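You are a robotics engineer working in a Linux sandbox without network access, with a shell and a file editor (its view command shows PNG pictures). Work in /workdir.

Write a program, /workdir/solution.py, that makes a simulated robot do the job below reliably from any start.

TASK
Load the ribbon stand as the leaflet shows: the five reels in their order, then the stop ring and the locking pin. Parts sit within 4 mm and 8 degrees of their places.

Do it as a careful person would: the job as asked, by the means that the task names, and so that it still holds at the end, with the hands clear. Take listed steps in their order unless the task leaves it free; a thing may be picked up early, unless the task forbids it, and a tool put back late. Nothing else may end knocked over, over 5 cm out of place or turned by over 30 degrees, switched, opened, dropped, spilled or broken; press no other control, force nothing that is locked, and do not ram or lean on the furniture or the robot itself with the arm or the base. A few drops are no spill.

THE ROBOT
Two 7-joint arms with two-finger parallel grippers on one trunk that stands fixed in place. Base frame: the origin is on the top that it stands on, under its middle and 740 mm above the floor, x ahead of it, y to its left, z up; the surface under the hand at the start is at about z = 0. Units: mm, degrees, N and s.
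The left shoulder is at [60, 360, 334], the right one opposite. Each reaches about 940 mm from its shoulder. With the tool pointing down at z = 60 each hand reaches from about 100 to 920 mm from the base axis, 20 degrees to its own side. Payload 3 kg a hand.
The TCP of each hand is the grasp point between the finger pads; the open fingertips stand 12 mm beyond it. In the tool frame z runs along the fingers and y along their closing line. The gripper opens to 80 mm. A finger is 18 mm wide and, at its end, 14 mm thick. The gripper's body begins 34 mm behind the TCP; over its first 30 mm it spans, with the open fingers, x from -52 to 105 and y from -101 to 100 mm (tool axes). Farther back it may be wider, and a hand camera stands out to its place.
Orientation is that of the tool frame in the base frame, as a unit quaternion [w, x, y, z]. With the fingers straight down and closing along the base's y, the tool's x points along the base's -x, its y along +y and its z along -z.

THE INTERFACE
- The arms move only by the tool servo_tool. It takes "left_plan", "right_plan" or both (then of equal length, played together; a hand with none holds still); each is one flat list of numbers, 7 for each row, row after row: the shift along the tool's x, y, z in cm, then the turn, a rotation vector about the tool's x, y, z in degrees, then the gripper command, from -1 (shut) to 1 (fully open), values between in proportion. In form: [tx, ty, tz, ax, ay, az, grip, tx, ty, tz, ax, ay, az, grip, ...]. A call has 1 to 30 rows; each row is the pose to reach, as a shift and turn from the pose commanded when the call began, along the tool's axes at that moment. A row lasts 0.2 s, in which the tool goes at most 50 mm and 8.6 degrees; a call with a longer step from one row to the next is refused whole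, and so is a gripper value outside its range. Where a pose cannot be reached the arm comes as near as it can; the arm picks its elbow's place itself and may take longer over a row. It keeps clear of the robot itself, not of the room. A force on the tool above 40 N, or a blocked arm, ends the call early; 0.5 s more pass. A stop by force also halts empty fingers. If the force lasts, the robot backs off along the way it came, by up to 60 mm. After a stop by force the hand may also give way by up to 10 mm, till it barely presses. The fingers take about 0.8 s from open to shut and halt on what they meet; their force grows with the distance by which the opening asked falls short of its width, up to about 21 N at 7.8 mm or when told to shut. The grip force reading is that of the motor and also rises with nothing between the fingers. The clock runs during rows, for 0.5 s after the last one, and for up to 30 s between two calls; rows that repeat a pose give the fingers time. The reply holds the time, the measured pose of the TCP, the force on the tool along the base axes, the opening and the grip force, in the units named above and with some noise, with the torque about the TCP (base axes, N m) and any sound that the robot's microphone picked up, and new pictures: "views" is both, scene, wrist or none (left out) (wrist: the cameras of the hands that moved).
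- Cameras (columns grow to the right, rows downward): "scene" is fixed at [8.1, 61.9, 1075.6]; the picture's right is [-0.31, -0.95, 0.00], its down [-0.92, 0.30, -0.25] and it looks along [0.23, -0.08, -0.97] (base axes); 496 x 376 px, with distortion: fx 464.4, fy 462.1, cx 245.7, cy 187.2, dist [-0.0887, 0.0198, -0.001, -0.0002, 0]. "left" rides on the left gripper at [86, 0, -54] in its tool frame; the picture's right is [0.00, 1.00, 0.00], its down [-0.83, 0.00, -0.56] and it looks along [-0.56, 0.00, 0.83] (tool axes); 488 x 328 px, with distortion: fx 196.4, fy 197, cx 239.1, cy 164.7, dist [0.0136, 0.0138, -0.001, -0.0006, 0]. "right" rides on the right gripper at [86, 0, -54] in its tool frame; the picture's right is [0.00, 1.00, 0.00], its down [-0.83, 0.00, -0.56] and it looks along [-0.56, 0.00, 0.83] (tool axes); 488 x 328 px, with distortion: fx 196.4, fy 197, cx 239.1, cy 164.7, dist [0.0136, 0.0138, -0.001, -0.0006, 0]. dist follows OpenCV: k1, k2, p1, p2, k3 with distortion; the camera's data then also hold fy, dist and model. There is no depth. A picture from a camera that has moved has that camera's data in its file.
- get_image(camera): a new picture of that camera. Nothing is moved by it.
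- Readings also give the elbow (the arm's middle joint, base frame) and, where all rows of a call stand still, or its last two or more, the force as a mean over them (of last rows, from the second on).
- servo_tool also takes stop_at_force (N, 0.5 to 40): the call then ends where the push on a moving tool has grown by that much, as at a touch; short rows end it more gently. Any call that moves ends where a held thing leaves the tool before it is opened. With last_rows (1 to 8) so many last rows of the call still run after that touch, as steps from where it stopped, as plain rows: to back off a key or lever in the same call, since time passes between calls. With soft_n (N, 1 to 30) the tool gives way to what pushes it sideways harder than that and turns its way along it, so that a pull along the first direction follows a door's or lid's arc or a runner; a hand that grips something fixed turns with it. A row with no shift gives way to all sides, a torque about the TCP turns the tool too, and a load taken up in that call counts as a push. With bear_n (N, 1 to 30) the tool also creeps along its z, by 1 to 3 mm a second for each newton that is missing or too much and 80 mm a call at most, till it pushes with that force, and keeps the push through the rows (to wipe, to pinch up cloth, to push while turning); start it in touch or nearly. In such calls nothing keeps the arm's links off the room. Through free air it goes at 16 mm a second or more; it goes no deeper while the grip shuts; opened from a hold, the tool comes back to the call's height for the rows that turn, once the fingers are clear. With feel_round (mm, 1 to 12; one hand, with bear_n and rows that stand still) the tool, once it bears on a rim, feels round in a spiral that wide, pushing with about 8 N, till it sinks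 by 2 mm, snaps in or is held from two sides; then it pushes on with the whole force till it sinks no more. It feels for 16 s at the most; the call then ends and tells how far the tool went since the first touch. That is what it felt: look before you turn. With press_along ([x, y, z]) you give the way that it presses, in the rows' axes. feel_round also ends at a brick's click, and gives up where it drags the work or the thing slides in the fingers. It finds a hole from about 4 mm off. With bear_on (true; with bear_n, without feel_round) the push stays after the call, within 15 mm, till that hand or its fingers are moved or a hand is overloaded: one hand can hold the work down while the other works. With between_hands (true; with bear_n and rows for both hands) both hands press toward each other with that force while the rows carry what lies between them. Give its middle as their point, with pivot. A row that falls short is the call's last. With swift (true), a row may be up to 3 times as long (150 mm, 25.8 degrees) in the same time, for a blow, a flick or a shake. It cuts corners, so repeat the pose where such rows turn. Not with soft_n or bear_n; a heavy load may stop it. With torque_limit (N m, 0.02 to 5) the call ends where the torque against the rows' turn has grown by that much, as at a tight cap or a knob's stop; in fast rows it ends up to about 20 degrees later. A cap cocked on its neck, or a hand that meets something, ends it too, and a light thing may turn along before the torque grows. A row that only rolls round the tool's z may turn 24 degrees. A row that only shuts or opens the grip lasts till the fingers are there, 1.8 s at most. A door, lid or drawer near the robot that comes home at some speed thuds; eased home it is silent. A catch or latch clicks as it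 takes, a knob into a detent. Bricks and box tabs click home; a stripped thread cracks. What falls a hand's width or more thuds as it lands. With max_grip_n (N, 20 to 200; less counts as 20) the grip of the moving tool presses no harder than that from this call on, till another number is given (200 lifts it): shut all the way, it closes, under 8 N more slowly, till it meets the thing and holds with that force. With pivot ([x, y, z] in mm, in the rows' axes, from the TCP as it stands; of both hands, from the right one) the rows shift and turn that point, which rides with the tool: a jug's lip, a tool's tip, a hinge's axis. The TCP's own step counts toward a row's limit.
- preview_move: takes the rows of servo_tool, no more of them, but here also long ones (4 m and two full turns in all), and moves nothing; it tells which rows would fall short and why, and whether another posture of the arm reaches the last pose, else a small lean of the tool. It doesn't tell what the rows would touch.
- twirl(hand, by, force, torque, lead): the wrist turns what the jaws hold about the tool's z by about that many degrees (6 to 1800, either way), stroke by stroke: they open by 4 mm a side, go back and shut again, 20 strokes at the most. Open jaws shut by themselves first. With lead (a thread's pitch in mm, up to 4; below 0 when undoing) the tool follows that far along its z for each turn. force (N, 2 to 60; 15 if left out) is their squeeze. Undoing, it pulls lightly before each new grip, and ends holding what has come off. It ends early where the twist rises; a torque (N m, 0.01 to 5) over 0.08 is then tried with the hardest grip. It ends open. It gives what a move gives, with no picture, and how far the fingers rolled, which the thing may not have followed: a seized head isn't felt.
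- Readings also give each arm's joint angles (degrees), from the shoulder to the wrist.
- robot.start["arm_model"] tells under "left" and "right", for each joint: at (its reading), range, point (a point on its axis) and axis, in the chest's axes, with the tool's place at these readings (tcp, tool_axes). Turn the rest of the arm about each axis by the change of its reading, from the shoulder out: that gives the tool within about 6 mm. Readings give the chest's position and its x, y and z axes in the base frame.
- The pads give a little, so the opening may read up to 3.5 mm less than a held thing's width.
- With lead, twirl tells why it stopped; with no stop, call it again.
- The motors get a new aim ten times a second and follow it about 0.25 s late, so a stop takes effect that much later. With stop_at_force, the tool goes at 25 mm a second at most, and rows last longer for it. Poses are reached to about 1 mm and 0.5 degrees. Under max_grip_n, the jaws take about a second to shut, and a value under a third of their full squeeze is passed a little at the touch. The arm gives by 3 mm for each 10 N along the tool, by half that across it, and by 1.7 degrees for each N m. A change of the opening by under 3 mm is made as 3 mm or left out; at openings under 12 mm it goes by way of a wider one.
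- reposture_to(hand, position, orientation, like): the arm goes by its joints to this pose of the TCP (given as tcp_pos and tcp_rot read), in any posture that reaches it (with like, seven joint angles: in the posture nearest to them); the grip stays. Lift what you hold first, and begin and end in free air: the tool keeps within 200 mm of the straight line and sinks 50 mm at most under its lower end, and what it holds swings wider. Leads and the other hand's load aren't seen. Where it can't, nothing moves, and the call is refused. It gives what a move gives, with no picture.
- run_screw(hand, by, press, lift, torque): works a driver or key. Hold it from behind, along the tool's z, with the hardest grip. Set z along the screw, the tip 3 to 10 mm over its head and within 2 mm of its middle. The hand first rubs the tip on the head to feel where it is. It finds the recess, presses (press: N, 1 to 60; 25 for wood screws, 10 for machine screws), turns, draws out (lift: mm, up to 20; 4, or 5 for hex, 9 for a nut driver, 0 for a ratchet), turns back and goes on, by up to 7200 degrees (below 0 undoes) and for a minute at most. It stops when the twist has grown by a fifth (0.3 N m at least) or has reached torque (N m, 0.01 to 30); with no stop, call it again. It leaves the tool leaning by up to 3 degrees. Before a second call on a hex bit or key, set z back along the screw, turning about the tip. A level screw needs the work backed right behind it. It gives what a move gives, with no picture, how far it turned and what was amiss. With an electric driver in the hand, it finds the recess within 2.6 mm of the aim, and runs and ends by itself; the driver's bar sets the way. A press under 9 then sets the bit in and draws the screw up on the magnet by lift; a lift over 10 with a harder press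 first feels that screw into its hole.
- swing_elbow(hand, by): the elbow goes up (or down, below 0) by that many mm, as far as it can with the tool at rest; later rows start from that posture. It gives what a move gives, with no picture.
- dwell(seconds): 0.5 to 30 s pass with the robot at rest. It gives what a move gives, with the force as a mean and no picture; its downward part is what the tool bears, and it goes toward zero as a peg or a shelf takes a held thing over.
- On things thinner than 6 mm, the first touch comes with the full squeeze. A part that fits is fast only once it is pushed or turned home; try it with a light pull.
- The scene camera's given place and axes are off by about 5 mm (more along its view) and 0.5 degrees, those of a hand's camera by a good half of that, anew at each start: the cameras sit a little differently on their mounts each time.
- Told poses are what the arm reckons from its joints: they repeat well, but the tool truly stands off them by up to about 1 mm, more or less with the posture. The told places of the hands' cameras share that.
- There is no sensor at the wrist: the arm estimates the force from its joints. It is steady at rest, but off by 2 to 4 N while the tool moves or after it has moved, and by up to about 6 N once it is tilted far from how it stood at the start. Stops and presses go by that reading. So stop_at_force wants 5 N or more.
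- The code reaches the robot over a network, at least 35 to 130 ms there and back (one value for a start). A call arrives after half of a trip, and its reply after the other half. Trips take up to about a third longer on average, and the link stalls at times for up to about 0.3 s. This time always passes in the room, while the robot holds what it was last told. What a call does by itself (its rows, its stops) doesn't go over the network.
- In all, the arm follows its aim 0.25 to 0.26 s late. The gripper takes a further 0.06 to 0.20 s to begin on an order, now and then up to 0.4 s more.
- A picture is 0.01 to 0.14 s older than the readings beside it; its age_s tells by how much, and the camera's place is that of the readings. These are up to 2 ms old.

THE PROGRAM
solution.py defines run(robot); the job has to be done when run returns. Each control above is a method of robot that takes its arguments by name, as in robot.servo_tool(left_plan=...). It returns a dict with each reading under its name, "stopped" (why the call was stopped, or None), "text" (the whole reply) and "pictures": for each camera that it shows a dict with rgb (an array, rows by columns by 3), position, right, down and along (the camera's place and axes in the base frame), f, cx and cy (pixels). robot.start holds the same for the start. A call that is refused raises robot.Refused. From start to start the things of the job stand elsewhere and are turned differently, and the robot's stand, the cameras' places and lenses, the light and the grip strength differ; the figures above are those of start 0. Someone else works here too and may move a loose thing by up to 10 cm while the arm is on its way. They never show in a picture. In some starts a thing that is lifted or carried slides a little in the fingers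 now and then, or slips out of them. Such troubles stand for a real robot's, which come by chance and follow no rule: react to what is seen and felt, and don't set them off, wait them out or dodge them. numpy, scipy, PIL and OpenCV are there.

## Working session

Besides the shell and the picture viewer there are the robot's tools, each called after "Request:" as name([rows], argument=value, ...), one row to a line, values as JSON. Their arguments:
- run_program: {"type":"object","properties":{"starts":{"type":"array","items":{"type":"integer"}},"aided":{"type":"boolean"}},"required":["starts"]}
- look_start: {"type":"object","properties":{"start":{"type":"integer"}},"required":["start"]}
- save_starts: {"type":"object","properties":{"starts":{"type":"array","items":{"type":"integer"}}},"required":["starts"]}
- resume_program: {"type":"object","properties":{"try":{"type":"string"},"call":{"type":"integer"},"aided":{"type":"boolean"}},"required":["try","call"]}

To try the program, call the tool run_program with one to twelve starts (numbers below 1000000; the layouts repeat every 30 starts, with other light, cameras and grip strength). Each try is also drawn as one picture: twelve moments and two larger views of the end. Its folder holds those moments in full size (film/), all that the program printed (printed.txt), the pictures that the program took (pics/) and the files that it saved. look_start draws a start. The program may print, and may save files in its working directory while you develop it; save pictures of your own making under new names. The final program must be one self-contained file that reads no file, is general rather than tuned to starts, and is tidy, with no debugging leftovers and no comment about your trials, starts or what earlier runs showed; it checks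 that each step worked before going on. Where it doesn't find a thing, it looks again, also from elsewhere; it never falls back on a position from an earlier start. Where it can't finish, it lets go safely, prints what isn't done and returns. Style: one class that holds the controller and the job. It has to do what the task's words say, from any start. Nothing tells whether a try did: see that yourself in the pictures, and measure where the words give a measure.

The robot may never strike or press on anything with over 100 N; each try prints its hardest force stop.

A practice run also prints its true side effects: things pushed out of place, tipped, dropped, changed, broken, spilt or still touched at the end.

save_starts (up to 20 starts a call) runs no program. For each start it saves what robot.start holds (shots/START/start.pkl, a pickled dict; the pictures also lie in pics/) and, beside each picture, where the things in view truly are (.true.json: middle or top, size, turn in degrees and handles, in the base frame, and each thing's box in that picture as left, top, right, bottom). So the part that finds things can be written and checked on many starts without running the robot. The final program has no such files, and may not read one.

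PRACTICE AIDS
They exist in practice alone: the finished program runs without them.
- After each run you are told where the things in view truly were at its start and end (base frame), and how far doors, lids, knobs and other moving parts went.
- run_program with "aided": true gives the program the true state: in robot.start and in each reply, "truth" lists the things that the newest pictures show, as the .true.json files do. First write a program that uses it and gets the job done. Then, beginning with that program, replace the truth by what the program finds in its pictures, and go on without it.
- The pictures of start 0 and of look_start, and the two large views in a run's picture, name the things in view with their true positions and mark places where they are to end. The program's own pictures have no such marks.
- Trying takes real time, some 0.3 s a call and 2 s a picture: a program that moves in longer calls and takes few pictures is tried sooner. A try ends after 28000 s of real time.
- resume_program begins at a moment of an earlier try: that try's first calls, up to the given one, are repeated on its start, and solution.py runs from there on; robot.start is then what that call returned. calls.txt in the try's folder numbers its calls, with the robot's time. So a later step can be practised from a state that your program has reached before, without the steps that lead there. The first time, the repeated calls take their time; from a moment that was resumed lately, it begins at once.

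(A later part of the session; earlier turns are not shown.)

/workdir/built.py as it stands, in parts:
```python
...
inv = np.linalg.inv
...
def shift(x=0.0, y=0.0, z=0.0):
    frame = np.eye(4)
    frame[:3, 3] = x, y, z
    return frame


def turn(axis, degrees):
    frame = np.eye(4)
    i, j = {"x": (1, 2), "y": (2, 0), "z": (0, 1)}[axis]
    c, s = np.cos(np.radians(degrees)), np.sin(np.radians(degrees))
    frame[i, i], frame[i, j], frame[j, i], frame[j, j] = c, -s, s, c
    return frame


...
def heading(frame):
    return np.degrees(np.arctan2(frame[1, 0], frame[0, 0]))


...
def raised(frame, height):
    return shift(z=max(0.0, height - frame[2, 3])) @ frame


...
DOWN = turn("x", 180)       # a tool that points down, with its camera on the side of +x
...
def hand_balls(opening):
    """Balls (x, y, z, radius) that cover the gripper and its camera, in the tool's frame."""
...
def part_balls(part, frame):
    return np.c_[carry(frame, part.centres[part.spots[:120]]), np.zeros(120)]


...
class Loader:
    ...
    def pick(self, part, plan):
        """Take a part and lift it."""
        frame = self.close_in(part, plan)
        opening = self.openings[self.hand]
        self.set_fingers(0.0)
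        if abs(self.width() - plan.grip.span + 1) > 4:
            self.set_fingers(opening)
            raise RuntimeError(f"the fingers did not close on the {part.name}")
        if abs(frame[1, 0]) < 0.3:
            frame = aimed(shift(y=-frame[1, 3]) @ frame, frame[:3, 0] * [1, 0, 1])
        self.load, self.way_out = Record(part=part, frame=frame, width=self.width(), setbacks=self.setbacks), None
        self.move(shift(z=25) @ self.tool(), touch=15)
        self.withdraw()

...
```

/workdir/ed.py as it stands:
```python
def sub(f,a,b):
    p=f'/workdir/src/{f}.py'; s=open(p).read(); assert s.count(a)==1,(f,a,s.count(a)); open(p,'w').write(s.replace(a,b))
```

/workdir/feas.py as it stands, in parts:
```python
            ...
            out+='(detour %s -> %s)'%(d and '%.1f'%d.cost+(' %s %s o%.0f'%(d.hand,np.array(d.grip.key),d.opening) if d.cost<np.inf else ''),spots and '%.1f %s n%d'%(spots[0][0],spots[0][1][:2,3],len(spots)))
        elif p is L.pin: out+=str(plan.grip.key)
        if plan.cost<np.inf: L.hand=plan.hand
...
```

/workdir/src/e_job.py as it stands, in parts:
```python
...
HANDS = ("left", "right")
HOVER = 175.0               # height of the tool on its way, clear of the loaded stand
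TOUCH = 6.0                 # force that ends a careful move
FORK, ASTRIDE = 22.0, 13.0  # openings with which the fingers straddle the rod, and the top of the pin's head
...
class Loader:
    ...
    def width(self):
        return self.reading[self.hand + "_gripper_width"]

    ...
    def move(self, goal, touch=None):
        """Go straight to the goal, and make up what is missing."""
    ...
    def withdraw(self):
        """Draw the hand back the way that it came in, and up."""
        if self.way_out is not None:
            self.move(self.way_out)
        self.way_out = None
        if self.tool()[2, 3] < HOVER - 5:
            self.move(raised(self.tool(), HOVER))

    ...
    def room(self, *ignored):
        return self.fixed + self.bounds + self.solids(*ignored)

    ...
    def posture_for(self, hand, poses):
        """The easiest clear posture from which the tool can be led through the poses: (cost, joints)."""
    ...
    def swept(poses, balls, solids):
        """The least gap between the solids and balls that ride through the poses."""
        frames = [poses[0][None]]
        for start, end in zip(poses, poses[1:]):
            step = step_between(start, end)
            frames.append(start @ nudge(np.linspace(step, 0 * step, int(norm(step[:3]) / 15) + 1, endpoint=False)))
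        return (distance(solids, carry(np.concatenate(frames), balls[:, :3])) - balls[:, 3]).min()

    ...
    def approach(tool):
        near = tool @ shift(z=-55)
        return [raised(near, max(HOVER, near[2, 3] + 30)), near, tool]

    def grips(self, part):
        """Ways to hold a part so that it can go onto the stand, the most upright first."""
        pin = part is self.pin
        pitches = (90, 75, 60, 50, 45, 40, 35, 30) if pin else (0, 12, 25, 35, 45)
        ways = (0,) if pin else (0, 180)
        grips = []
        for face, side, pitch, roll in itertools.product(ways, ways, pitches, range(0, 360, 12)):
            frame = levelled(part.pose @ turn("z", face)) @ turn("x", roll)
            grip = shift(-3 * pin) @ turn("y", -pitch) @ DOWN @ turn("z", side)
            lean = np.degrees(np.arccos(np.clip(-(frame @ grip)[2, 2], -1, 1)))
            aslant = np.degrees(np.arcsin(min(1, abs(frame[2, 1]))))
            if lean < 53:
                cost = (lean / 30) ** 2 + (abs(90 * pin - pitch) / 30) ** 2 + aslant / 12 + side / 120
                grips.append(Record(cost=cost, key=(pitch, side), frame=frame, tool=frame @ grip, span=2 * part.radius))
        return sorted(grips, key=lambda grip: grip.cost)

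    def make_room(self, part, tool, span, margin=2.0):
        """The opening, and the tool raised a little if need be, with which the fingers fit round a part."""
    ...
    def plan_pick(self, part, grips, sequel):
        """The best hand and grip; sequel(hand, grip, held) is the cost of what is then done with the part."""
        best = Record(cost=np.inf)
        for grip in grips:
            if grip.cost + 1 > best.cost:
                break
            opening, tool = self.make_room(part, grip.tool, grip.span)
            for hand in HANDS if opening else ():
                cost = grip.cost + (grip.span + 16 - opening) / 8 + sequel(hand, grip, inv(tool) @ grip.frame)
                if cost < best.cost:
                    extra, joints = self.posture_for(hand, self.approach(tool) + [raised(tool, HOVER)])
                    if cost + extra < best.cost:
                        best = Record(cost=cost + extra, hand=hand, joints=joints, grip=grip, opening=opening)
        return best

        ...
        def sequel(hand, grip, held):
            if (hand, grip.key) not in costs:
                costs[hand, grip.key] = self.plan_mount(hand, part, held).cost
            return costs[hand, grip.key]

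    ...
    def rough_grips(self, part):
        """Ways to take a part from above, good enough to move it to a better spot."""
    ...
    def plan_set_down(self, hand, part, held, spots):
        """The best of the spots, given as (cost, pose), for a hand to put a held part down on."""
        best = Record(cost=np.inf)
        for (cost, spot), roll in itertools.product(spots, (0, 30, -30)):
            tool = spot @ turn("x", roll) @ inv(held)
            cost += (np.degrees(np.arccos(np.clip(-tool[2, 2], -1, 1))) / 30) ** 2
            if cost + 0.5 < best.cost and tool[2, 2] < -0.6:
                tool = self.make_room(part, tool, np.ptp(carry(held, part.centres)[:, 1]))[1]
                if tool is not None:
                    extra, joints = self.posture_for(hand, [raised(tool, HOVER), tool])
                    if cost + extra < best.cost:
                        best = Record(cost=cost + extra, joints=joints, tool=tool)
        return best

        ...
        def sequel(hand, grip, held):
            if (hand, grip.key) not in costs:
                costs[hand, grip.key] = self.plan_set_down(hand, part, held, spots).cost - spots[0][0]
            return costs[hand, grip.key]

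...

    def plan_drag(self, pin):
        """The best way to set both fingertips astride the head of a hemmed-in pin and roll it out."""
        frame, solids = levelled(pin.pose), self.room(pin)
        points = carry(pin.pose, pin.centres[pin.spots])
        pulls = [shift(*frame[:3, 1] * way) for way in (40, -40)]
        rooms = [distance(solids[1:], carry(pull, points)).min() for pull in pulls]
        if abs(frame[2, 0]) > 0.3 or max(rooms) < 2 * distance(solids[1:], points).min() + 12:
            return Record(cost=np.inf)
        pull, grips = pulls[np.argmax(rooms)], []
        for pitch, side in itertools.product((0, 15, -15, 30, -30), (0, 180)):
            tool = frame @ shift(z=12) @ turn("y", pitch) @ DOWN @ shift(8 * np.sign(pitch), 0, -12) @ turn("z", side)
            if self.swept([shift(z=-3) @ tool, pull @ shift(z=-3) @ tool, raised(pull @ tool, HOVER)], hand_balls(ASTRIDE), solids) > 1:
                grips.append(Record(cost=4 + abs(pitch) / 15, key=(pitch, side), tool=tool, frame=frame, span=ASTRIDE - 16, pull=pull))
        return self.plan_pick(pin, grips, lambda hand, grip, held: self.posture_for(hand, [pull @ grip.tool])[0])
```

```bash
cd /workdir && export OMP_NUM_THREADS=1 OPENBLAS_NUM_THREADS=1 && python3 - <<'E'
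from ed import sub
s=open('src/e_job.py').read(); a=s.index('    def plan_drag')
s=s[:a]+'''    def plan_drag(self, pin):
        """The best way to set the fingertips astride a hemmed-in pin's head, and draw it to where it can be taken."""
        now, solids, grips = pin.pose, self.room(pin), []
        for yaw, way in itertools.product((0, 90, 180, 270), (40, 90)) if abs(now[2, 0]) < 0.3 else ():
            frame = shift(*now[:3, 3]) @ turn("z", heading(now) + yaw)
            pull = shift(*frame[:3, 1] * way)
            if self.swept([now, pull @ now], part_balls(pin, np.eye(4)), solids[1:]) < -2:
                continue
            pin.pose = pull @ now
            cost = self.plan_pick(pin, self.rough_grips(pin)[:40], lambda *_: 2 + way / 40 + yaw % 180 / 90).cost
            pin.pose = now
            for pitch, side in itertools.product((0, 15, -15, 30, -30), (0, 180)):
                tool = frame @ shift(z=12) @ turn("y", pitch) @ DOWN @ shift(8 * np.sign(pitch), 0, -12) @ turn("z", side)
                low = shift(z=-3) @ tool
                if self.swept([low, pull @ low, raised(pull @ low, HOVER)], hand_balls(ASTRIDE), solids) > 1:
                    grips.append(Record(cost=cost + abs(pitch) / 15, key=(yaw, pitch), frame=now, tool=tool,
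                                        span=ASTRIDE - 16, pull=pull))
        return self.plan_pick(pin, grips, lambda hand, grip, held: self.posture_for(hand, [grip.pull @ grip.tool])[0])
'''
open('src/e_job.py','w').write(s)
sub('e_job','''        near = tool @ shift(z=-55)
''','''        near = tool @ shift(z=-55 if tool[2, 2] < -0.55 else -90)
''')
sub('e_job','''        for grip in grips:
            if grip.cost + 1 > best.cost:
                break
            opening, tool = self.make_room(part, grip.tool, grip.span)
            for hand in HANDS if opening else ():
                cost = grip.cost + (grip.span + 16 - opening) / 8 + sequel(hand, grip, inv(tool) @ grip.frame)
''','''        for grip in sorted(grips, key=lambda grip: grip.cost):
            if grip.cost + 1 >= best.cost:
                break
            opening, tool = self.make_room(part, grip.tool, grip.span)
            if tool is None:
                continue
            held = inv(tool) @ grip.frame
            if self.swept([LIFT @ pose for pose in self.approach(tool)], part_balls(part, held), self.room(part)) < 0:
                continue
            for hand in HANDS:
                cost = grip.cost + (grip.span + 16 - opening) / 8 + sequel(hand, grip, held)
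''')
sub('e_job','''TOUCH = 6.0 ''','''LIFT = shift(z=12)          # how a part is first raised, before the hand draws back with it
TOUCH = 6.0 ''')
sub('e_job','''        return sorted(grips, key=lambda grip: grip.cost)

    def make_room''','''        return grips

    def make_room''')
sub('e_job','"""Ways to hold a part so that it can go onto the stand, the most upright first."""','"""Ways to hold a part so that it can go onto the stand; the upright ones cost least."""')
sub('e_job','itertools.product(spots, (0, 30, -30))','itertools.product(spots, (0, 30, -30, 60, -60))')
sub('e_job','tool[2, 2] < -0.6:','tool[2, 2] < -0.35:')
sub('g_job','''        self.load, self.way_out = Record(part=part, frame=frame, width=self.width(), setbacks=self.setbacks), None
        self.move(shift(z=25) @ self.tool(), touch=15)
        self.withdraw()''','''        self.load = Record(part=part, frame=frame, width=self.width(), setbacks=self.setbacks)
        self.way_out = LIFT @ self.way_out
        self.move(LIFT @ self.tool(), touch=15)
        self.withdraw()''')
E
grep -A14 "hang gold\|hang blue" runs/021_start57/log.txt | grep "hang\|n2 share\|glide\|held.*" | grep -v "^--" | cut -c1-175 | head -42
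```

```text
[60] t107 hang gold reel left cost 0.3
   [62] held gold reel n1 share 0.97 ratio 0.42 area 14359 [0.97, 0.97] d[ 0.6 -0.1  0.8 -0.   0.6 -0.1] ERR[ 0.3 -0.4 -0. ] tilt 89.8/90
   [64] held gold reel n1 share 0.95 ratio 0.40 area 13424 [0.95, 0.94] d[-0.   0.   0.  -0.   0.1 -0.2] ERR[ 0.8 -0.9 -0. ] tilt 89.8/90
   [64] furn stand n2 share 0.95 ratio 0.72 area 49008 [0.95, 0.62] d[ 0.   0.3  0.2 -0.1  0.1  0.1] ERR[ 0.8 -0.1  0.2] yaw 0.0
   [66] glide STOP left [ 18.  -15.7  -0.6] force [ 1.7 -2.3  0.8]
[68] t120 hang gold reel left cost 0.8
   [70] held gold reel n1 share 0.97 ratio 0.42 area 14349 [0.97, 0.96] d[-0.  -0.  -0.1 -0.  -0.2  0.2] ERR[ 0.2 -1.2  0.2] tilt 90.5/90
   [72] held gold reel n1 share 0.92 ratio 0.41 area 13293 [0.92, 0.92] d[-0.   0.  -0.  -0.   0.1 -0.1] ERR[ 0.7 -0.4  0. ] tilt 90.2/90
   [72] furn stand n2 share 0.96 ratio 0.75 area 48643 [0.96, 0.96] d[ 0.2  0.2  0.1 -0.2  0.   0. ] ERR[ 0.6 -0.2  0.1] yaw -0.1
   [74] glide STOP left [ 19.1 -16.    0.3] force [ 1.8 -0.9  0.6]
[76] t131 hang gold reel left cost 1.4
   [78] held gold reel n1 share 0.96 ratio 0.42 area 14358 [0.96, 0.96] d[ 0.1 -0.   0.  -0.  -0.1  0.1] ERR[ 0.3 -1.   0. ] tilt 90.3/90
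   [80] held gold reel n1 share 0.93 ratio 0.41 area 13299 [0.93, 0.92] d[-0.   0.  -0.  -0.   0.  -0.1] ERR[ 0.7 -0.6  0.1] tilt 90.1/90
   [80] furn stand n2 share 0.96 ratio 0.76 area 49109 [0.96, 0.63] d[ 0.1  0.1  0.2 -0.2  0.   0. ] ERR[ 0.9 -0.3  0.2] yaw -0.1
   [82] glide STOP left [ 18.3 -15.7  -0.2] force [ 1.8 -2.1 -0.4]
[84] t142 hang gold reel left cost 2.4
   [86] held gold reel n1 share 0.95 ratio 0.42 area 14355 [0.95, 0.95] d[ 0.1 -0.  -0.  -0.  -0.   0.2] ERR[ 0.7 -0.7 -0.1] tilt 90.5/90
   [88] held gold reel n1 share 0.94 ratio 0.41 area 13486 [0.94, 0.93] d[-0.   0.   0.  -0.   0.1 -0.1] ERR[ 0.8 -0.3  0.4] tilt 90.0/90
   [88] furn stand n2 share 1.00 ratio 0.74 area 49610 [1.0, 0.63] d[ 0.   0.2  0.1 -0.2  0.1  0.1] ERR[ 0.6 -0.2  0.1] yaw -0.0
   [90] glide ok left [ 0.5 -0.1 -0.7] force [-0.2  1.2  4.1]
   [91] glide STOP left [-0.3  0.1 -9. ] force [-0.6  0.1  1.5]
   [100] glide STOP left [ 3.8 -2.2 -0.2] force [-0.1 -0.9  1.3]
[202] t344 hang blue reel left cost 0.1
   [204] held blue reel n1 share 0.94 ratio 0.45 area 15104 [0.94, 0.94] d[ 0.  -0.1  0.5 -0.   0.5  0.1] ERR[ 0.7 -1.1 -0.3] tilt 89.8/90
   [206] held blue reel n1 share 0.89 ratio 0.42 area 14139 [0.89, 0.89] d[ 0.   0.   0.1 -0.   0.2  0. ] ERR[ 0.2 -0.4  0.2] tilt 89.7/90
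   [206] furn stand n2 share 0.85 ratio 0.61 area 44021 [0.85, 0.1] d[ 0.2  0.1 -0.1 -0.2 -0.1 -0. ] ERR[-0.4 -0.1 -0.1] yaw -0.1
   [208] glide STOP left [ 20.8 -17.6  -0.6] force [ 1.2 -1.   0.9]
[210] t356 hang blue reel left cost 0.8
   [212] held blue reel n1 share 0.93 ratio 0.45 area 15106 [0.93, 0.93] d[-0.  -0.  -0.1  0.  -0.1  0.1] ERR[ 0.4 -1.   0.1] tilt 89.8/90
   [214] held blue reel n1 share 0.91 ratio 0.45 area 14322 [0.91, 0.9] d[ 0.   0.   0.   0.   0.  -0.1] ERR[-0.2 -0.7  0.2] tilt 90.1/90
   [214] furn stand n2 share 0.82 ratio 0.60 area 43753 [0.82, 0.1] d[ 0.2  0.3 -0.4 -0.2 -0.2 -0.1] ERR[-0.5 -0.1 -0.4] yaw -0.1
   [216] glide STOP left [ 21.9 -18.7  -0.8] force [ 2.  -0.3  2.5]
[218] t366 hang blue reel left cost 1.5
   [220] held blue reel n1 share 0.95 ratio 0.45 area 15103 [0.95, 0.95] d[-0.  -0.  -0.   0.  -0.   0.1] ERR[ 0.8 -1.   0.2] tilt 90.2/90
   [222] held blue reel n1 share 0.91 ratio 0.42 area 14229 [0.91, 0.91] d[ 0.   0.   0.   0.   0.1 -0.1] ERR[-0.  -0.2  0.2] tilt 90.1/90
   [222] furn stand n2 share 0.88 ratio 0.62 area 42247 [0.88, 0.15] d[ 0.3  0.  -0.2 -0.2 -0.3 -0. ] ERR[-0.5 -0.1 -0.2] yaw -0.1
   [224] glide ok left [ 0.4  0.1 -0.7] force [2.9 0.4 2.8]
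   [225] glide STOP left [-0.2  0.2 -9. ] force [ 2.1 -2.4  0.9]
   [234] glide STOP left [ 3.  -1.4 -0.3] force [ 0.5 -1.2 -0.5]
```

```bash
cd /workdir && export OMP_NUM_THREADS=1 OPENBLAS_NUM_THREADS=1 && python3 - <<'E'
from ed import sub
sub('g_job','plan.end), TOUCH + 4, stride=3)','plan.end), min(12 + 3 * self.setbacks, 18), stride=2.5)')
E
sed -i 's/^        elif p is L.pin: out+=str(plan.grip.key)/        elif p is L.pin: out+=str(plan.grip.key)\n        if p is L.pin and plan.cost>12: d=L.plan_drag(p); out+=" drag %.1f"%d.cost+(" %s %s"%(d.grip.key,d.grip.pull[:2,3]) if d.cost<np.inf else "")/' feas.py
(python3 feas.py "(30,33,34,36,37,38,43)" > v/f1.txt 2>&1 &) ; python3 feas.py "(44,47,49,50,51,52,57,58)" > v/f2.txt 2>&1; sleep 45; cat v/f1.txt v/f2.txt | sed 's#/[0-9.]*##g'
```

```text
30 [372.9 -68.6] yaw 35: r2.0 r0.5 l1.1 l0.9 l2.0 r1.1 inf(detour inf -> 5.8 [520. 360.] n8) drag inf t21
33 [ 323.3 -116.6] yaw -155: l7.0 l1.8 l0.6 l1.6 l11.2(detour 11.2 left [0 0] o72 -> 0.6 [500. 280.] n8) l4.0 inf(detour 5.6 right [ 0 20] o35 -> 6.2 [400. 320.] n8) drag 9.2 (270, 15) [35.4 18.6] t66
34 [279.4 -94.5] yaw 156: l2.5 l1.8 l0.6 l1.6 l2.7 r2.9 inf(detour 10.6 left [140   0] o37 -> 6.5 [560. 300.] n8) drag inf t26
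36 [311.8 -93.6] yaw 167: l3.4 l2.6 l0.7 l2.3 l1.9 r3.2 inf(detour 7.1 left [90  0] o62 -> 6.5 [540. 280.] n8) drag 6.7 (270, 0) [89.6 -8.5] t24
37 [ 366.3 -136.7] yaw -98: l5.5 l1.0 l0.5 l1.4 l12.0(detour 12.2 left [12  0] o72 -> 0.5 [500. 300.] n8) l2.2 inf(detour inf -> 6.8 [500. 300.] n8) drag 7.8 (0, 0) [11.5 38.3] t54
38 [ 301.4 -108.1] yaw 158: l3.0 l2.0 l0.6 l1.9 l1.9 r3.1 inf(detour 11.1 right [270 -50] o62 -> 6.0 [420.   0.] n8) drag inf t20
43 [313.9 -68.3] yaw -18: l2.4 r1.1 l1.1 r5.0 l9.6 r1.2 l6.9(30, 0) t7
44 [368.5 -44.8] yaw -175: l3.4 l1.6 l0.6 l1.0 l1.9 r2.4 r10.7(detour 9.6 right [  0 -35] o35 -> 6.4 [560. 340.] n3) t39
47 [349.4   6.2] yaw 25: l1.1 r1.2 l1.1 r1.1 l1.2 r2.2 inf(detour 6.9 right [160   0] o37 -> 5.3 [ 400. -440.] n8) drag 3.8 (180, 0) [ 14.8 -37.2] t14
49 [ 255.6 -137.4] yaw 152: r4.5 l1.3 l0.6 l1.0 l3.8 l1.3 inf(detour 10.7 left [130   0] o38 -> 6.9 [540. 280.] n8) drag inf t17
50 [262.3 -89.9] yaw 22: l1.2 r1.5 l1.1 l0.7 l2.8 r1.8 inf(detour 3.1 left [0 0] o35 -> 5.9 [440. -40.] n8) drag inf t12
51 [342.2 -34.1] yaw 42: l1.1 r1.1 l1.0 r1.1 l2.4 r1.1 inf(detour inf -> 6.4 [320. 420.] n8) drag 3.9 (0, 0) [39.1 -8.6] t25
52 [247.7 -22.6] yaw -10: l1.2 r1.2 l1.1 r1.4 l8.9 r2.8 inf(detour 8.9 right [160  20] o37 -> 6.0 [500. 340.] n8) drag inf t17
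57 [ 197.  -127.4] yaw 139: l5.6 l2.4 l0.7 l2.2 l11.7(detour 9.5 left [90 20] o42 -> 0.6 [380. -80.] n8) r3.8 r6.9(35, 0) t16
58 [ 327.9 -154.9] yaw -178: l5.4 l1.9 l0.6 l1.5 l13.0(detour 11.5 left [90 20] o42 -> 0.6 [500. 240.] n8) l4.8 inf(detour inf -> 6.6 [500. 240.] n8) drag inf t51
```

```bash
cd /workdir && ls && wc -l src/* && cat mk.py ed.py && cat src/e_job.py
```

```text
base.py
built.py
bundle.pkl
bundle.py
c1.py
c2.py
cams.pkl
colours.npy
d1.py
d2.py
d3.py
d4.py
d5.py
d6.py
devlib.py
ed.py
ex1.py
ex2.py
ex3.py
feas.py
g0.py
k0.py
m1.py
m2.py
m3.py
mc1.py
mk.py
mont.py
ortho.py
p1.py
p2.py
p3.py
p4.py
p5.py
p6.py
pics
q1.py
q2.py
q3.py
q4.py
q5.py
q6.py
q7.py
q8.py
runs
shots
solution.py
src
src_old
src_v2
start0
t1.py
t10.py
t2.py
t3.py
t4.py
t5.py
t6.py
t7.py
t8.py
t9.py
truth30.pkl
v
  129 src/a_space.py
  131 src/b_shapes.py
  249 src/c_vision.py
  138 src/d_arm.py
  393 src/e_job.py
  164 src/f_job.py
  225 src/g_job.py
   61 src/log.py
   13 src/resume.py
   30 src/spy.py
    9 src/truth.py
   12 src/x1.py
   32 src/x2.py
   20 src/x3.py
   23 src/x4.py
 1629 total
import sys,os
s=''.join(open(f'/workdir/src/{f}.py').read() for f in 'a_space b_shapes c_vision d_arm e_job f_job g_job'.split()+sys.argv[1:] if os.path.exists(f'/workdir/src/{f}.py'))
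if not sys.argv[1:]: s=''.join(l for l in s.splitlines(True) if '# DEV' not in l)
compile(s,'solution','exec'); open('/workdir/solution.py','w').write(s); print(len(s.splitlines()),'lines')
def sub(f,a,b):
    p=f'/workdir/src/{f}.py'; s=open(p).read(); assert s.count(a)==1,(f,a,s.count(a)); open(p,'w').write(s.replace(a,b))
# ---------------------------------------------------------------- the controller and the job

HANDS = ("left", "right")
HOVER = 175.0               # height of the tool on its way, clear of the loaded stand
LIFT = shift(z=12)          # how a part is first raised, before the hand draws back with it
TOUCH = 6.0                 # force that ends a careful move
FORK, ASTRIDE = 22.0, 13.0  # openings with which the fingers straddle the rod, and the top of the pin's head
ARM_GAP, MAST_GAP = 70, 15  # room that an arm leaves to the other arm and to the camera's mast
LOOSE, FURNITURE = (2, 2, 2, 0, 6, 6), (6, 6, 1, 0.2, 0.2, 3)       # how far a fit may shift and turn a thing
HELD, SLIDING, LEANING = (2, 0.3, 2, 0, 3, 1), (4, 0.7, 0.7, 0, 1.4, 1.4), (2, 3, 3, 0, 6, 6)
POKES = [(0, 0), (1.4, 0), (-1.4, 0), (2.8, 0), (-2.8, 0), (0.7, 1.1), (0.7, -1.1), (-0.7, 1.1), (-0.7, -1.1)]
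VIEWPOINTS = [{"right": ((345, -400, 0), (345, -130, 0)), "left": ((345, 380, 0), (345, 130, 0))},
              {"right": ((430, -500, 40), (400, -60, -25)), "left": ((400, 400, -40), (400, 40, 25))},
              {"right": ((260, -560, -60), (300, -220, 60)), "left": ((330, 330, 50), (300, 200, -60))}]


class Loader:
    def __init__(self, robot):
        self.robot = robot
        self.reading = robot.start
        chest = shift(*robot.start["chest position"])
        chest[:3, :3] = np.transpose(robot.start["chest axes"])
        self.arms = {hand: make_arm(robot.start["arm_model"][hand], chest) for hand in HANDS}
        self.cameras = {}
        for self.hand in HANDS:
            told = inv(self.tool()) @ told_eye(robot.start["pictures"][self.hand])
            self.cameras[self.hand] = Record(told=told, place=told, gains=np.ones(3, np.float32))
        self.chance = np.random.default_rng(0)
        self.openings = {hand: 80.0 for hand in HANDS}
        self.hand = None            # the hand that is away from its parking place
        self.load = None            # the part that it holds, with its frame in the tool
        self.way_out = None         # a pose that it has to go back through before it may rise
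        self.overview = []          # the views of the last survey of the table
        self.viewpoints = itertools.cycle(VIEWPOINTS)
        self.stale = True           # whether the table has to be surveyed before anything else
        self.setbacks = 0           # how often something went wrong with the part at hand
        self.stand, self.leaflet, self.boards = ribbon_stand(), leaflet(), [parts_board(), parts_board()]
        self.pin = locking_pin()
        self.parts = [reel(name) for name in REELS] + [stop_ring(), self.pin]
        self.fixed = [box((-2000, -2000, -200), (2000, 2000, 0))] + MAST + self.arms["left"].base + self.arms["right"].base
        self.bounds = [box((100, -900, 0), (900, 900, 300))]    # unknown ground, until it has been looked at

    # ------------------------------------------------------------ moving

    def tool(self):
        w, x, y, z = self.reading[self.hand + "_tcp_rot"]
        frame = shift(*self.reading[self.hand + "_tcp_pos"])
        frame[:3, :3] = Rotation.from_quat([x, y, z, w]).as_matrix()
        return frame

    def joints(self, hand):
        return np.array(self.reading[hand + "_joint angles"])

    def width(self):
        return self.reading[self.hand + "_gripper_width"]

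    def command(self, control, **arguments):
        """Run a control; returns why it stopped early, if it did."""
        try:
            self.reading = control(**arguments)
        except self.robot.Refused as refusal:
            raise RuntimeError(f"the robot refused a move: {refusal}") from None
        if self.load and self.width() < self.load.width - 4:
            part, self.load, self.stale = self.load.part, None, True
            part.pose = None
            raise RuntimeError(f"the {part.name} slipped out of the fingers")
        return self.reading["stopped"]

    def servo(self, steps, **options):
        grip = self.openings[self.hand] / 40 - 1
        plan = [float(value) for step in steps for value in (*step[:3] / 10, *step[3:], grip)]
        return self.command(self.robot.servo_tool, **{self.hand + "_plan": plan}, **options)

    def glide(self, goal, touch=None, stride=5.0):
        """Go straight toward the goal; returns whether something stopped the tool."""
        step = step_between(self.tool(), goal)
        if norm(step[3:]) > 25:
            raise RuntimeError("the hand would have to turn too far this near to things")
        count = min(30, int(max(norm(step[:3]) / (stride if touch else 25), norm(step[3:]) / 6)) + 1)
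        options = {"stop_at_force": touch} if touch else {}
        return bool(self.servo([step * k / count for k in range(1, count + 1)], **options))

    def move(self, goal, touch=None):
        """Go straight to the goal, and make up what is missing."""
        for _ in range(3):
            if self.glide(goal, touch):
                raise RuntimeError("the hand met something on its way")
            if np.abs(step_between(self.tool(), goal)).max() < 1.8:
                return
        raise RuntimeError("the hand fell short of its goal")

    def set_fingers(self, opening):
        self.openings[self.hand] = opening
        self.servo([np.zeros(6)] * 2)

    def withdraw(self):
        """Draw the hand back the way that it came in, and up."""
        if self.way_out is not None:
            self.move(self.way_out)
        self.way_out = None
        if self.tool()[2, 3] < HOVER - 5:
            self.move(raised(self.tool(), HOVER))

    def solids(self, *ignored):
        things = [self.stand, self.leaflet] + self.boards + self.parts
        ignored += (self.load.part,) if self.load else ()
        return [solid for item in things if item.pose is not None and not any(item is other for other in ignored)
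                for solid in placed(item.pose, item.solids)]

    def room(self, *ignored):
        return self.fixed + self.bounds + self.solids(*ignored)

    def riding(self):
        """The balls that cover the working hand and its load."""
        balls = hand_balls(self.width())
        return np.vstack([balls, part_balls(self.load.part, self.load.frame)]) if self.load else balls

    def clearance(self, hand, joints, balls, solids):
        """At each posture, the least gaps that an arm has to spare: to the other arm, and to the solids."""
        other = HANDS[hand == "left"]
        resting = self.joints(other) if hand == self.hand else PARKED
        around, girths = arm_balls(self.arms[other], resting, hand_balls(80)[-9:])
        centres, radii = arm_balls(self.arms[hand], joints, balls)
        between = (norm(centres[..., None, :] - around, axis=-1) - girths).min(-1) - ARM_GAP - radii
        far = centres[..., 6:, :]
        gaps = np.minimum(distance(solids, far), distance(MAST, far) - MAST_GAP) - radii[6:]
        return np.stack([between.min(-1), gaps.min(-1)], -1)

    def posture_for(self, hand, poses):
        """The easiest clear posture from which the tool can be led through the poses: (cost, joints)."""
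        arm = self.arms[hand]
        tracks = postures_along(arm, poses)
        if len(tracks):
            between, gaps = self.clearance(hand, tracks, hand_balls(0)[-9:] * [1, 1, 1, 0.5], self.room()).min(1).T
            now = self.joints(hand) if hand == self.hand else PARKED
            costs = strain(arm, tracks) + np.abs(tracks[:, 0] - now).max(1) / 400
            costs += np.maximum(0, 15 - gaps) / 10 + np.maximum(0, 10 - between) / 4
            costs += (self.setbacks / 3 if hand == self.hand else 0.3) + self.chance.uniform(0, self.setbacks / 2)
            costs[(gaps < 0) | (between < -ARM_GAP / 2)] = np.inf
            if costs.min() < np.inf:
                return costs.min(), tracks[costs.argmin(), 0]
        return np.inf, None

    def route(self, goal):
        """Postures that lead to the goal when the joints turn evenly from one to the next."""
        arm, start = self.arms[self.hand], self.joints(self.hand)
        balls, solids = self.riding(), self.room()
        ends = np.array([start, goal])
        spare = self.clearance(self.hand, ends, balls, solids) - 1
        lowest = min(HOVER, *tool_at(arm, ends)[:, 2, 3]) - 15

        def clear(first, last):
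            line = np.linspace(first, last, int(np.abs(last - first).max() / 4) + 2)
            margins = np.minimum([0, 12], (spare + np.abs(line[:, None] - ends).max(2)[..., None] / 3).min(1))
            return tool_at(arm, line)[:, 2, 3].min() > lowest and np.all(self.clearance(self.hand, line, balls, solids) > margins)

        return find_way(start, goal, clear, arm.limits, self.chance)

    def travel(self, hand, goal):
        """Bring an arm to a posture through free air, with the other one parked."""
        if self.hand not in (hand, None):
            self.travel(self.hand, PARKED)
        self.hand = hand
        for target in self.route(goal):
            start = self.joints(hand)
            count = int(np.ceil(np.max((np.abs(target - start) - 1) / [50, 50, 50, 50, 70, 70, 330])))
            for joints in np.linspace(start, target, count + 1)[1:]:
                tool = tool_at(self.arms[hand], joints)
                x, y, z, w = Rotation.from_matrix(tool[:3, :3]).as_quat()
                if self.command(self.robot.reposture_to, hand=hand, position=tool[:3, 3].tolist(),
                                orientation=[w, x, y, z], like=joints.tolist()):
                    raise RuntimeError("the arm met something on its way")

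    # ------------------------------------------------------------ choosing grips

    def seat(self, part):
        """A part's place on the stand, with x along the way that it goes in."""
        if part is self.pin:
            return self.stand.pose @ shift(CROSS_HOLE, 0, ROD_HEIGHT + ROD_RADIUS + PIN_SHOULDER + 0.5) @ turn("y", 90)
        before = sum(other.width for other in itertools.takewhile(lambda other: other is not part, self.parts))
        return self.stand.pose @ shift(POST_FACE + before + part.width / 2, 0, ROD_HEIGHT) @ turn("z", 180)

    def depth(self, part):
        """How far a part travels from its first touch of the rod to its place."""
        if part is self.pin:
            return PIN_TIP - PIN_SHOULDER
        return ROD_TIP - (inv(self.stand.pose) @ self.seat(part))[0, 3] + part.width / 2

    def shortfall(self, part, pose):
        """How far a part at this pose still has to go to its place."""
        return -(inv(self.seat(part)) @ pose)[0, 3]

    @staticmethod
    def swept(poses, balls, solids):
        """The least gap between the solids and balls that ride through the poses."""
        frames = [poses[0][None]]
        for start, end in zip(poses, poses[1:]):
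            step = step_between(start, end)
            frames.append(start @ nudge(np.linspace(step, 0 * step, int(norm(step[:3]) / 15) + 1, endpoint=False)))
        return (distance(solids, carry(np.concatenate(frames), balls[:, :3])) - balls[:, 3]).min()

    @staticmethod
    def approach(tool):
        near = tool @ shift(z=-55 if tool[2, 2] < -0.55 else -90)
        return [raised(near, max(HOVER, near[2, 3] + 30)), near, tool]

    def grips(self, part):
        """Ways to hold a part so that it can go onto the stand; the upright ones cost least."""
        pin = part is self.pin
        pitches = (90, 75, 60, 50, 45, 40, 35, 30) if pin else (0, 12, 25, 35, 45)
        ways = (0,) if pin else (0, 180)
        grips = []
        for face, side, pitch, roll in itertools.product(ways, ways, pitches, range(0, 360, 12)):
            frame = levelled(part.pose @ turn("z", face)) @ turn("x", roll)
            grip = shift(-3 * pin) @ turn("y", -pitch) @ DOWN @ turn("z", side)
            lean = np.degrees(np.arccos(np.clip(-(frame @ grip)[2, 2], -1, 1)))
            aslant = np.degrees(np.arcsin(min(1, abs(frame[2, 1]))))
            if lean < 53:
                cost = (lean / 30) ** 2 + (abs(90 * pin - pitch) / 30) ** 2 + aslant / 12 + side / 120
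                grips.append(Record(cost=cost, key=(pitch, side), frame=frame, tool=frame @ grip, span=2 * part.radius))
        return grips

    def make_room(self, part, tool, span, margin=2.0):
        """The opening, and the tool raised a little if need be, with which the fingers fit round a part."""
        solids = self.room(part)
        rises = np.arange(0, (9.5 if part is self.pin else 12.5) - margin / 2, 0.5)
        for slack in (16, 10, 6):
            balls = hand_balls(span + slack)
            points = carry(tool, balls[:, :3]) + rises[:, None, None] * [0, 0, 1]
            fits = np.flatnonzero((distance(solids, points) - balls[:, 3]).min(1) > margin)
            if len(fits):
                higher = shift(z=rises[fits[0]]) @ tool
                if self.swept(self.approach(higher), balls, solids) > margin:
                    return span + slack, higher
        return None, None

    def plan_pick(self, part, grips, sequel):
        """The best hand and grip; sequel(hand, grip, held) is the cost of what is then done with the part."""
        best = Record(cost=np.inf)
        for grip in sorted(grips, key=lambda grip: grip.cost):
            if grip.cost + 1 >= best.cost:
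                break
            opening, tool = self.make_room(part, grip.tool, grip.span)
            if tool is None:
                continue
            held = inv(tool) @ grip.frame
            if self.swept([LIFT @ pose for pose in self.approach(tool)], part_balls(part, held), self.room(part)) < 0:
                continue
            for hand in HANDS:
                cost = grip.cost + (grip.span + 16 - opening) / 8 + sequel(hand, grip, held)
                if cost < best.cost:
                    extra, joints = self.posture_for(hand, self.approach(tool) + [raised(tool, HOVER)])
                    if cost + extra < best.cost:
                        best = Record(cost=cost + extra, hand=hand, joints=joints, grip=grip, opening=opening)
        return best

    def tool_for(self, part, grip, short):
        """The tool's pose when a part, with the tool at grip in its frame, is that far short of its place."""
        return self.seat(part) @ shift(-short) @ grip

    def plan_way_in(self, hands, part, grips, opening, start, end):
        """The best hand and grip, given as (cost, tool in the part's frame), to lead a part along its way in."""
        best = Record(cost=np.inf)
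        solids, balls = self.room(part), hand_balls(opening)
        for cost, grip in sorted(grips, key=lambda pair: pair[0]):
            if cost + 0.5 > best.cost:
                break
            first, last = self.tool_for(part, grip, start), self.tool_for(part, grip, end)
            out = last @ shift(z=-part.radius - 15)
            poses = [raised(first, max(HOVER, first[2, 3] + 40)), first, last, out, raised(out, HOVER)]
            for hand in hands if self.swept(poses, balls, solids) > 0.5 else ():
                extra, joints = self.posture_for(hand, poses)
                if cost + extra < best.cost:
                    best = Record(cost=cost + extra, hand=hand, joints=joints, grip=grip, end=end)
        return best

    def plan_mount(self, hand, part, held):
        """The best way to put the held pin into its hole, or to hang another part on the rod's end."""
        if abs(held[1, 0]) > 0.3:
            return Record(cost=np.inf)
        if part is self.pin:
            rolls, end = [(abs(np.sin(np.radians(roll))), roll) for roll in range(0, 360, 15)], 0
        else:
            rolls, end = [(abs(roll) / 15, roll) for roll in range(-45, 46, 15)], self.depth(part) - part.width - 8
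        grips = [(cost, turn("x", roll) @ inv(held)) for cost, roll in rolls]
        return self.plan_way_in([hand], part, grips, 2 * part.radius + 7, self.depth(part) + 15, end)

    def plan_push(self, part):
        """The best way to bring the fingertips against the back of a part that is on the rod."""
        if part is self.pin:
            tips = [(0, turn("x", roll) @ turn("y", -90) @ DOWN @ shift(z=-12)) for roll in range(0, 360, 45)]
        else:
            tips = [(abs(roll) / 15 + abs(pitch - 12) / 20,
                     turn("x", roll) @ turn("y", -pitch) @ DOWN @ shift(-9, 0, -10) @ turn("z", side))
                    for roll in (0, 15, -15, 30, -30) for pitch in (12, 0, 25, 40) for side in (0, 180)]
        grips = [(cost, shift(-part.width / 2) @ tool) for cost, tool in tips]
        return self.plan_way_in(HANDS, part, grips, FORK * (part is not self.pin), self.shortfall(part, part.pose) + 8, 0)

    def plan_fetch(self, part):
        costs = {}

        def sequel(hand, grip, held):
            if (hand, grip.key) not in costs:
                costs[hand, grip.key] = self.plan_mount(hand, part, held).cost
            return costs[hand, grip.key]

        return self.plan_pick(part, self.grips(part), sequel)

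    def rough_grips(self, part):
        """Ways to take a part from above, good enough to move it to a better spot."""
        lying = abs(part.pose[2, 0]) < 0.7
        frame = levelled(part.pose @ turn("z", 180 * (part is not self.pin and part.pose[2, 0] > 0)))
        points = carry(part.pose, part.centres)
        yaws = np.arange(0, 360, 90 if lying and part is not self.pin else 10)
        grips = []
        for yaw, pitch, aside in itertools.product(yaws, (0, 20, -20, 35, -35, 50, -50, 65, -65), (0, 3, -3, 6, -6)):
            tool = shift(*frame[:3, 3]) @ turn("z", heading(frame) + yaw) @ shift(aside) @ turn("y", pitch) @ DOWN
            x, y, _ = carry(inv(tool), points).T
            between = y[np.abs(x) < 11]
            if np.ptp(between) > np.ptp(y[np.abs(x) < 5]) + 3:
                continue
            cost = abs(pitch) / 15 + abs(aside) / 4 + lying * (4 * abs(np.sin(np.radians(2 * yaw))) + 6 * abs(np.sin(np.radians(yaw))))
            grips.append(Record(cost=cost, key=(yaw, pitch), frame=frame, span=np.ptp(between),
                                tool=tool @ shift(y=(between.min() + between.max()) / 2)))
        return sorted(grips, key=lambda grip: grip.cost)

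    def free_spots(self, part, *attitudes):
        """Resting poses on the open table in these attitudes, the roomiest and most central first."""
        ground = np.array([(x, y, 8.0) for x in range(200, 600, 20) for y in range(-600, 601, 20)])
        room, headroom = (distance(self.room(part)[1:], ground + [0, 0, rise]) for rise in (0, 140))
        worth = np.minimum(room, 80) + np.minimum(headroom, 170) / 2 - norm(ground[:, :2] - [400, 0], axis=1) / 10
        spots = []
        for k in np.argsort(-worth):
            if room[k] > part.radius + 25 and all(norm(ground[k] - other) > 70 for other in spots):
                spots.append(ground[k])
        rests = [shift(z=-carry(attitude, part.centres)[:, 2].min()) @ attitude for attitude in attitudes]
        return [shift(*spot[:2]) @ turn("z", yaw) @ rest for rest in rests for spot in spots[:8] for yaw in range(0, 360, 45)]

    def plan_set_down(self, hand, part, held, spots):
        """The best of the spots, given as (cost, pose), for a hand to put a held part down on."""
        best = Record(cost=np.inf)
        for (cost, spot), roll in itertools.product(spots, (0, 30, -30, 60, -60)):
            tool = spot @ turn("x", roll) @ inv(held)
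            cost += (np.degrees(np.arccos(np.clip(-tool[2, 2], -1, 1))) / 30) ** 2
            if cost + 0.5 < best.cost and tool[2, 2] < -0.35:
                tool = self.make_room(part, tool, np.ptp(carry(held, part.centres)[:, 1]))[1]
                if tool is not None:
                    extra, joints = self.posture_for(hand, [raised(tool, HOVER), tool])
                    if cost + extra < best.cost:
                        best = Record(cost=cost + extra, joints=joints, tool=tool)
        return best

    def good_spots(self, part):
        """Free spots, as (cost, pose), from which the part could be taken to the stand."""
        now, found = part.pose, []
        for part.pose in self.free_spots(part, *[np.eye(4), turn("y", 90)][:1 if part is self.pin else 2]):
            cost = self.plan_fetch(part).cost
            if cost < np.inf:
                found.append((cost, part.pose))
                if len(found) == 8:
                    break
        part.pose = now
        return sorted(found, key=lambda spot: spot[0])

    def plan_shift(self, part, spots):
        costs = {}

        def sequel(hand, grip, held):
            if (hand, grip.key) not in costs:
                costs[hand, grip.key] = self.plan_set_down(hand, part, held, spots).cost - spots[0][0]
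            return costs[hand, grip.key]

        return self.plan_pick(part, self.rough_grips(part) + self.grips(part), sequel)


    def plan_drag(self, pin):
        """The best way to set the fingertips astride a hemmed-in pin's head, and draw it to where it can be taken."""
        now, solids, grips = pin.pose, self.room(pin), []
        for yaw, way in itertools.product((0, 90, 180, 270), (40, 90)) if abs(now[2, 0]) < 0.3 else ():
            frame = shift(*now[:3, 3]) @ turn("z", heading(now) + yaw)
            pull = shift(*frame[:3, 1] * way)
            if self.swept([now, pull @ now], part_balls(pin, np.eye(4)), solids[1:]) < -2:
                continue
            pin.pose = pull @ now
            cost = self.plan_pick(pin, self.rough_grips(pin)[:40], lambda *_: 2 + way / 40 + yaw % 180 / 90).cost
            pin.pose = now
            for pitch, side in itertools.product((0, 15, -15, 30, -30), (0, 180)):
                tool = frame @ shift(z=12) @ turn("y", pitch) @ DOWN @ shift(8 * np.sign(pitch), 0, -12) @ turn("z", side)
                low = shift(z=-3) @ tool
                if self.swept([low, pull @ low, raised(pull @ low, HOVER)], hand_balls(ASTRIDE), solids) > 1:
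                    grips.append(Record(cost=cost + abs(pitch) / 15, key=(yaw, pitch), frame=now, tool=tool,
                                        span=ASTRIDE - 16, pull=pull))
        return self.plan_pick(pin, grips, lambda hand, grip, held: self.posture_for(hand, [grip.pull @ grip.tool])[0])
```

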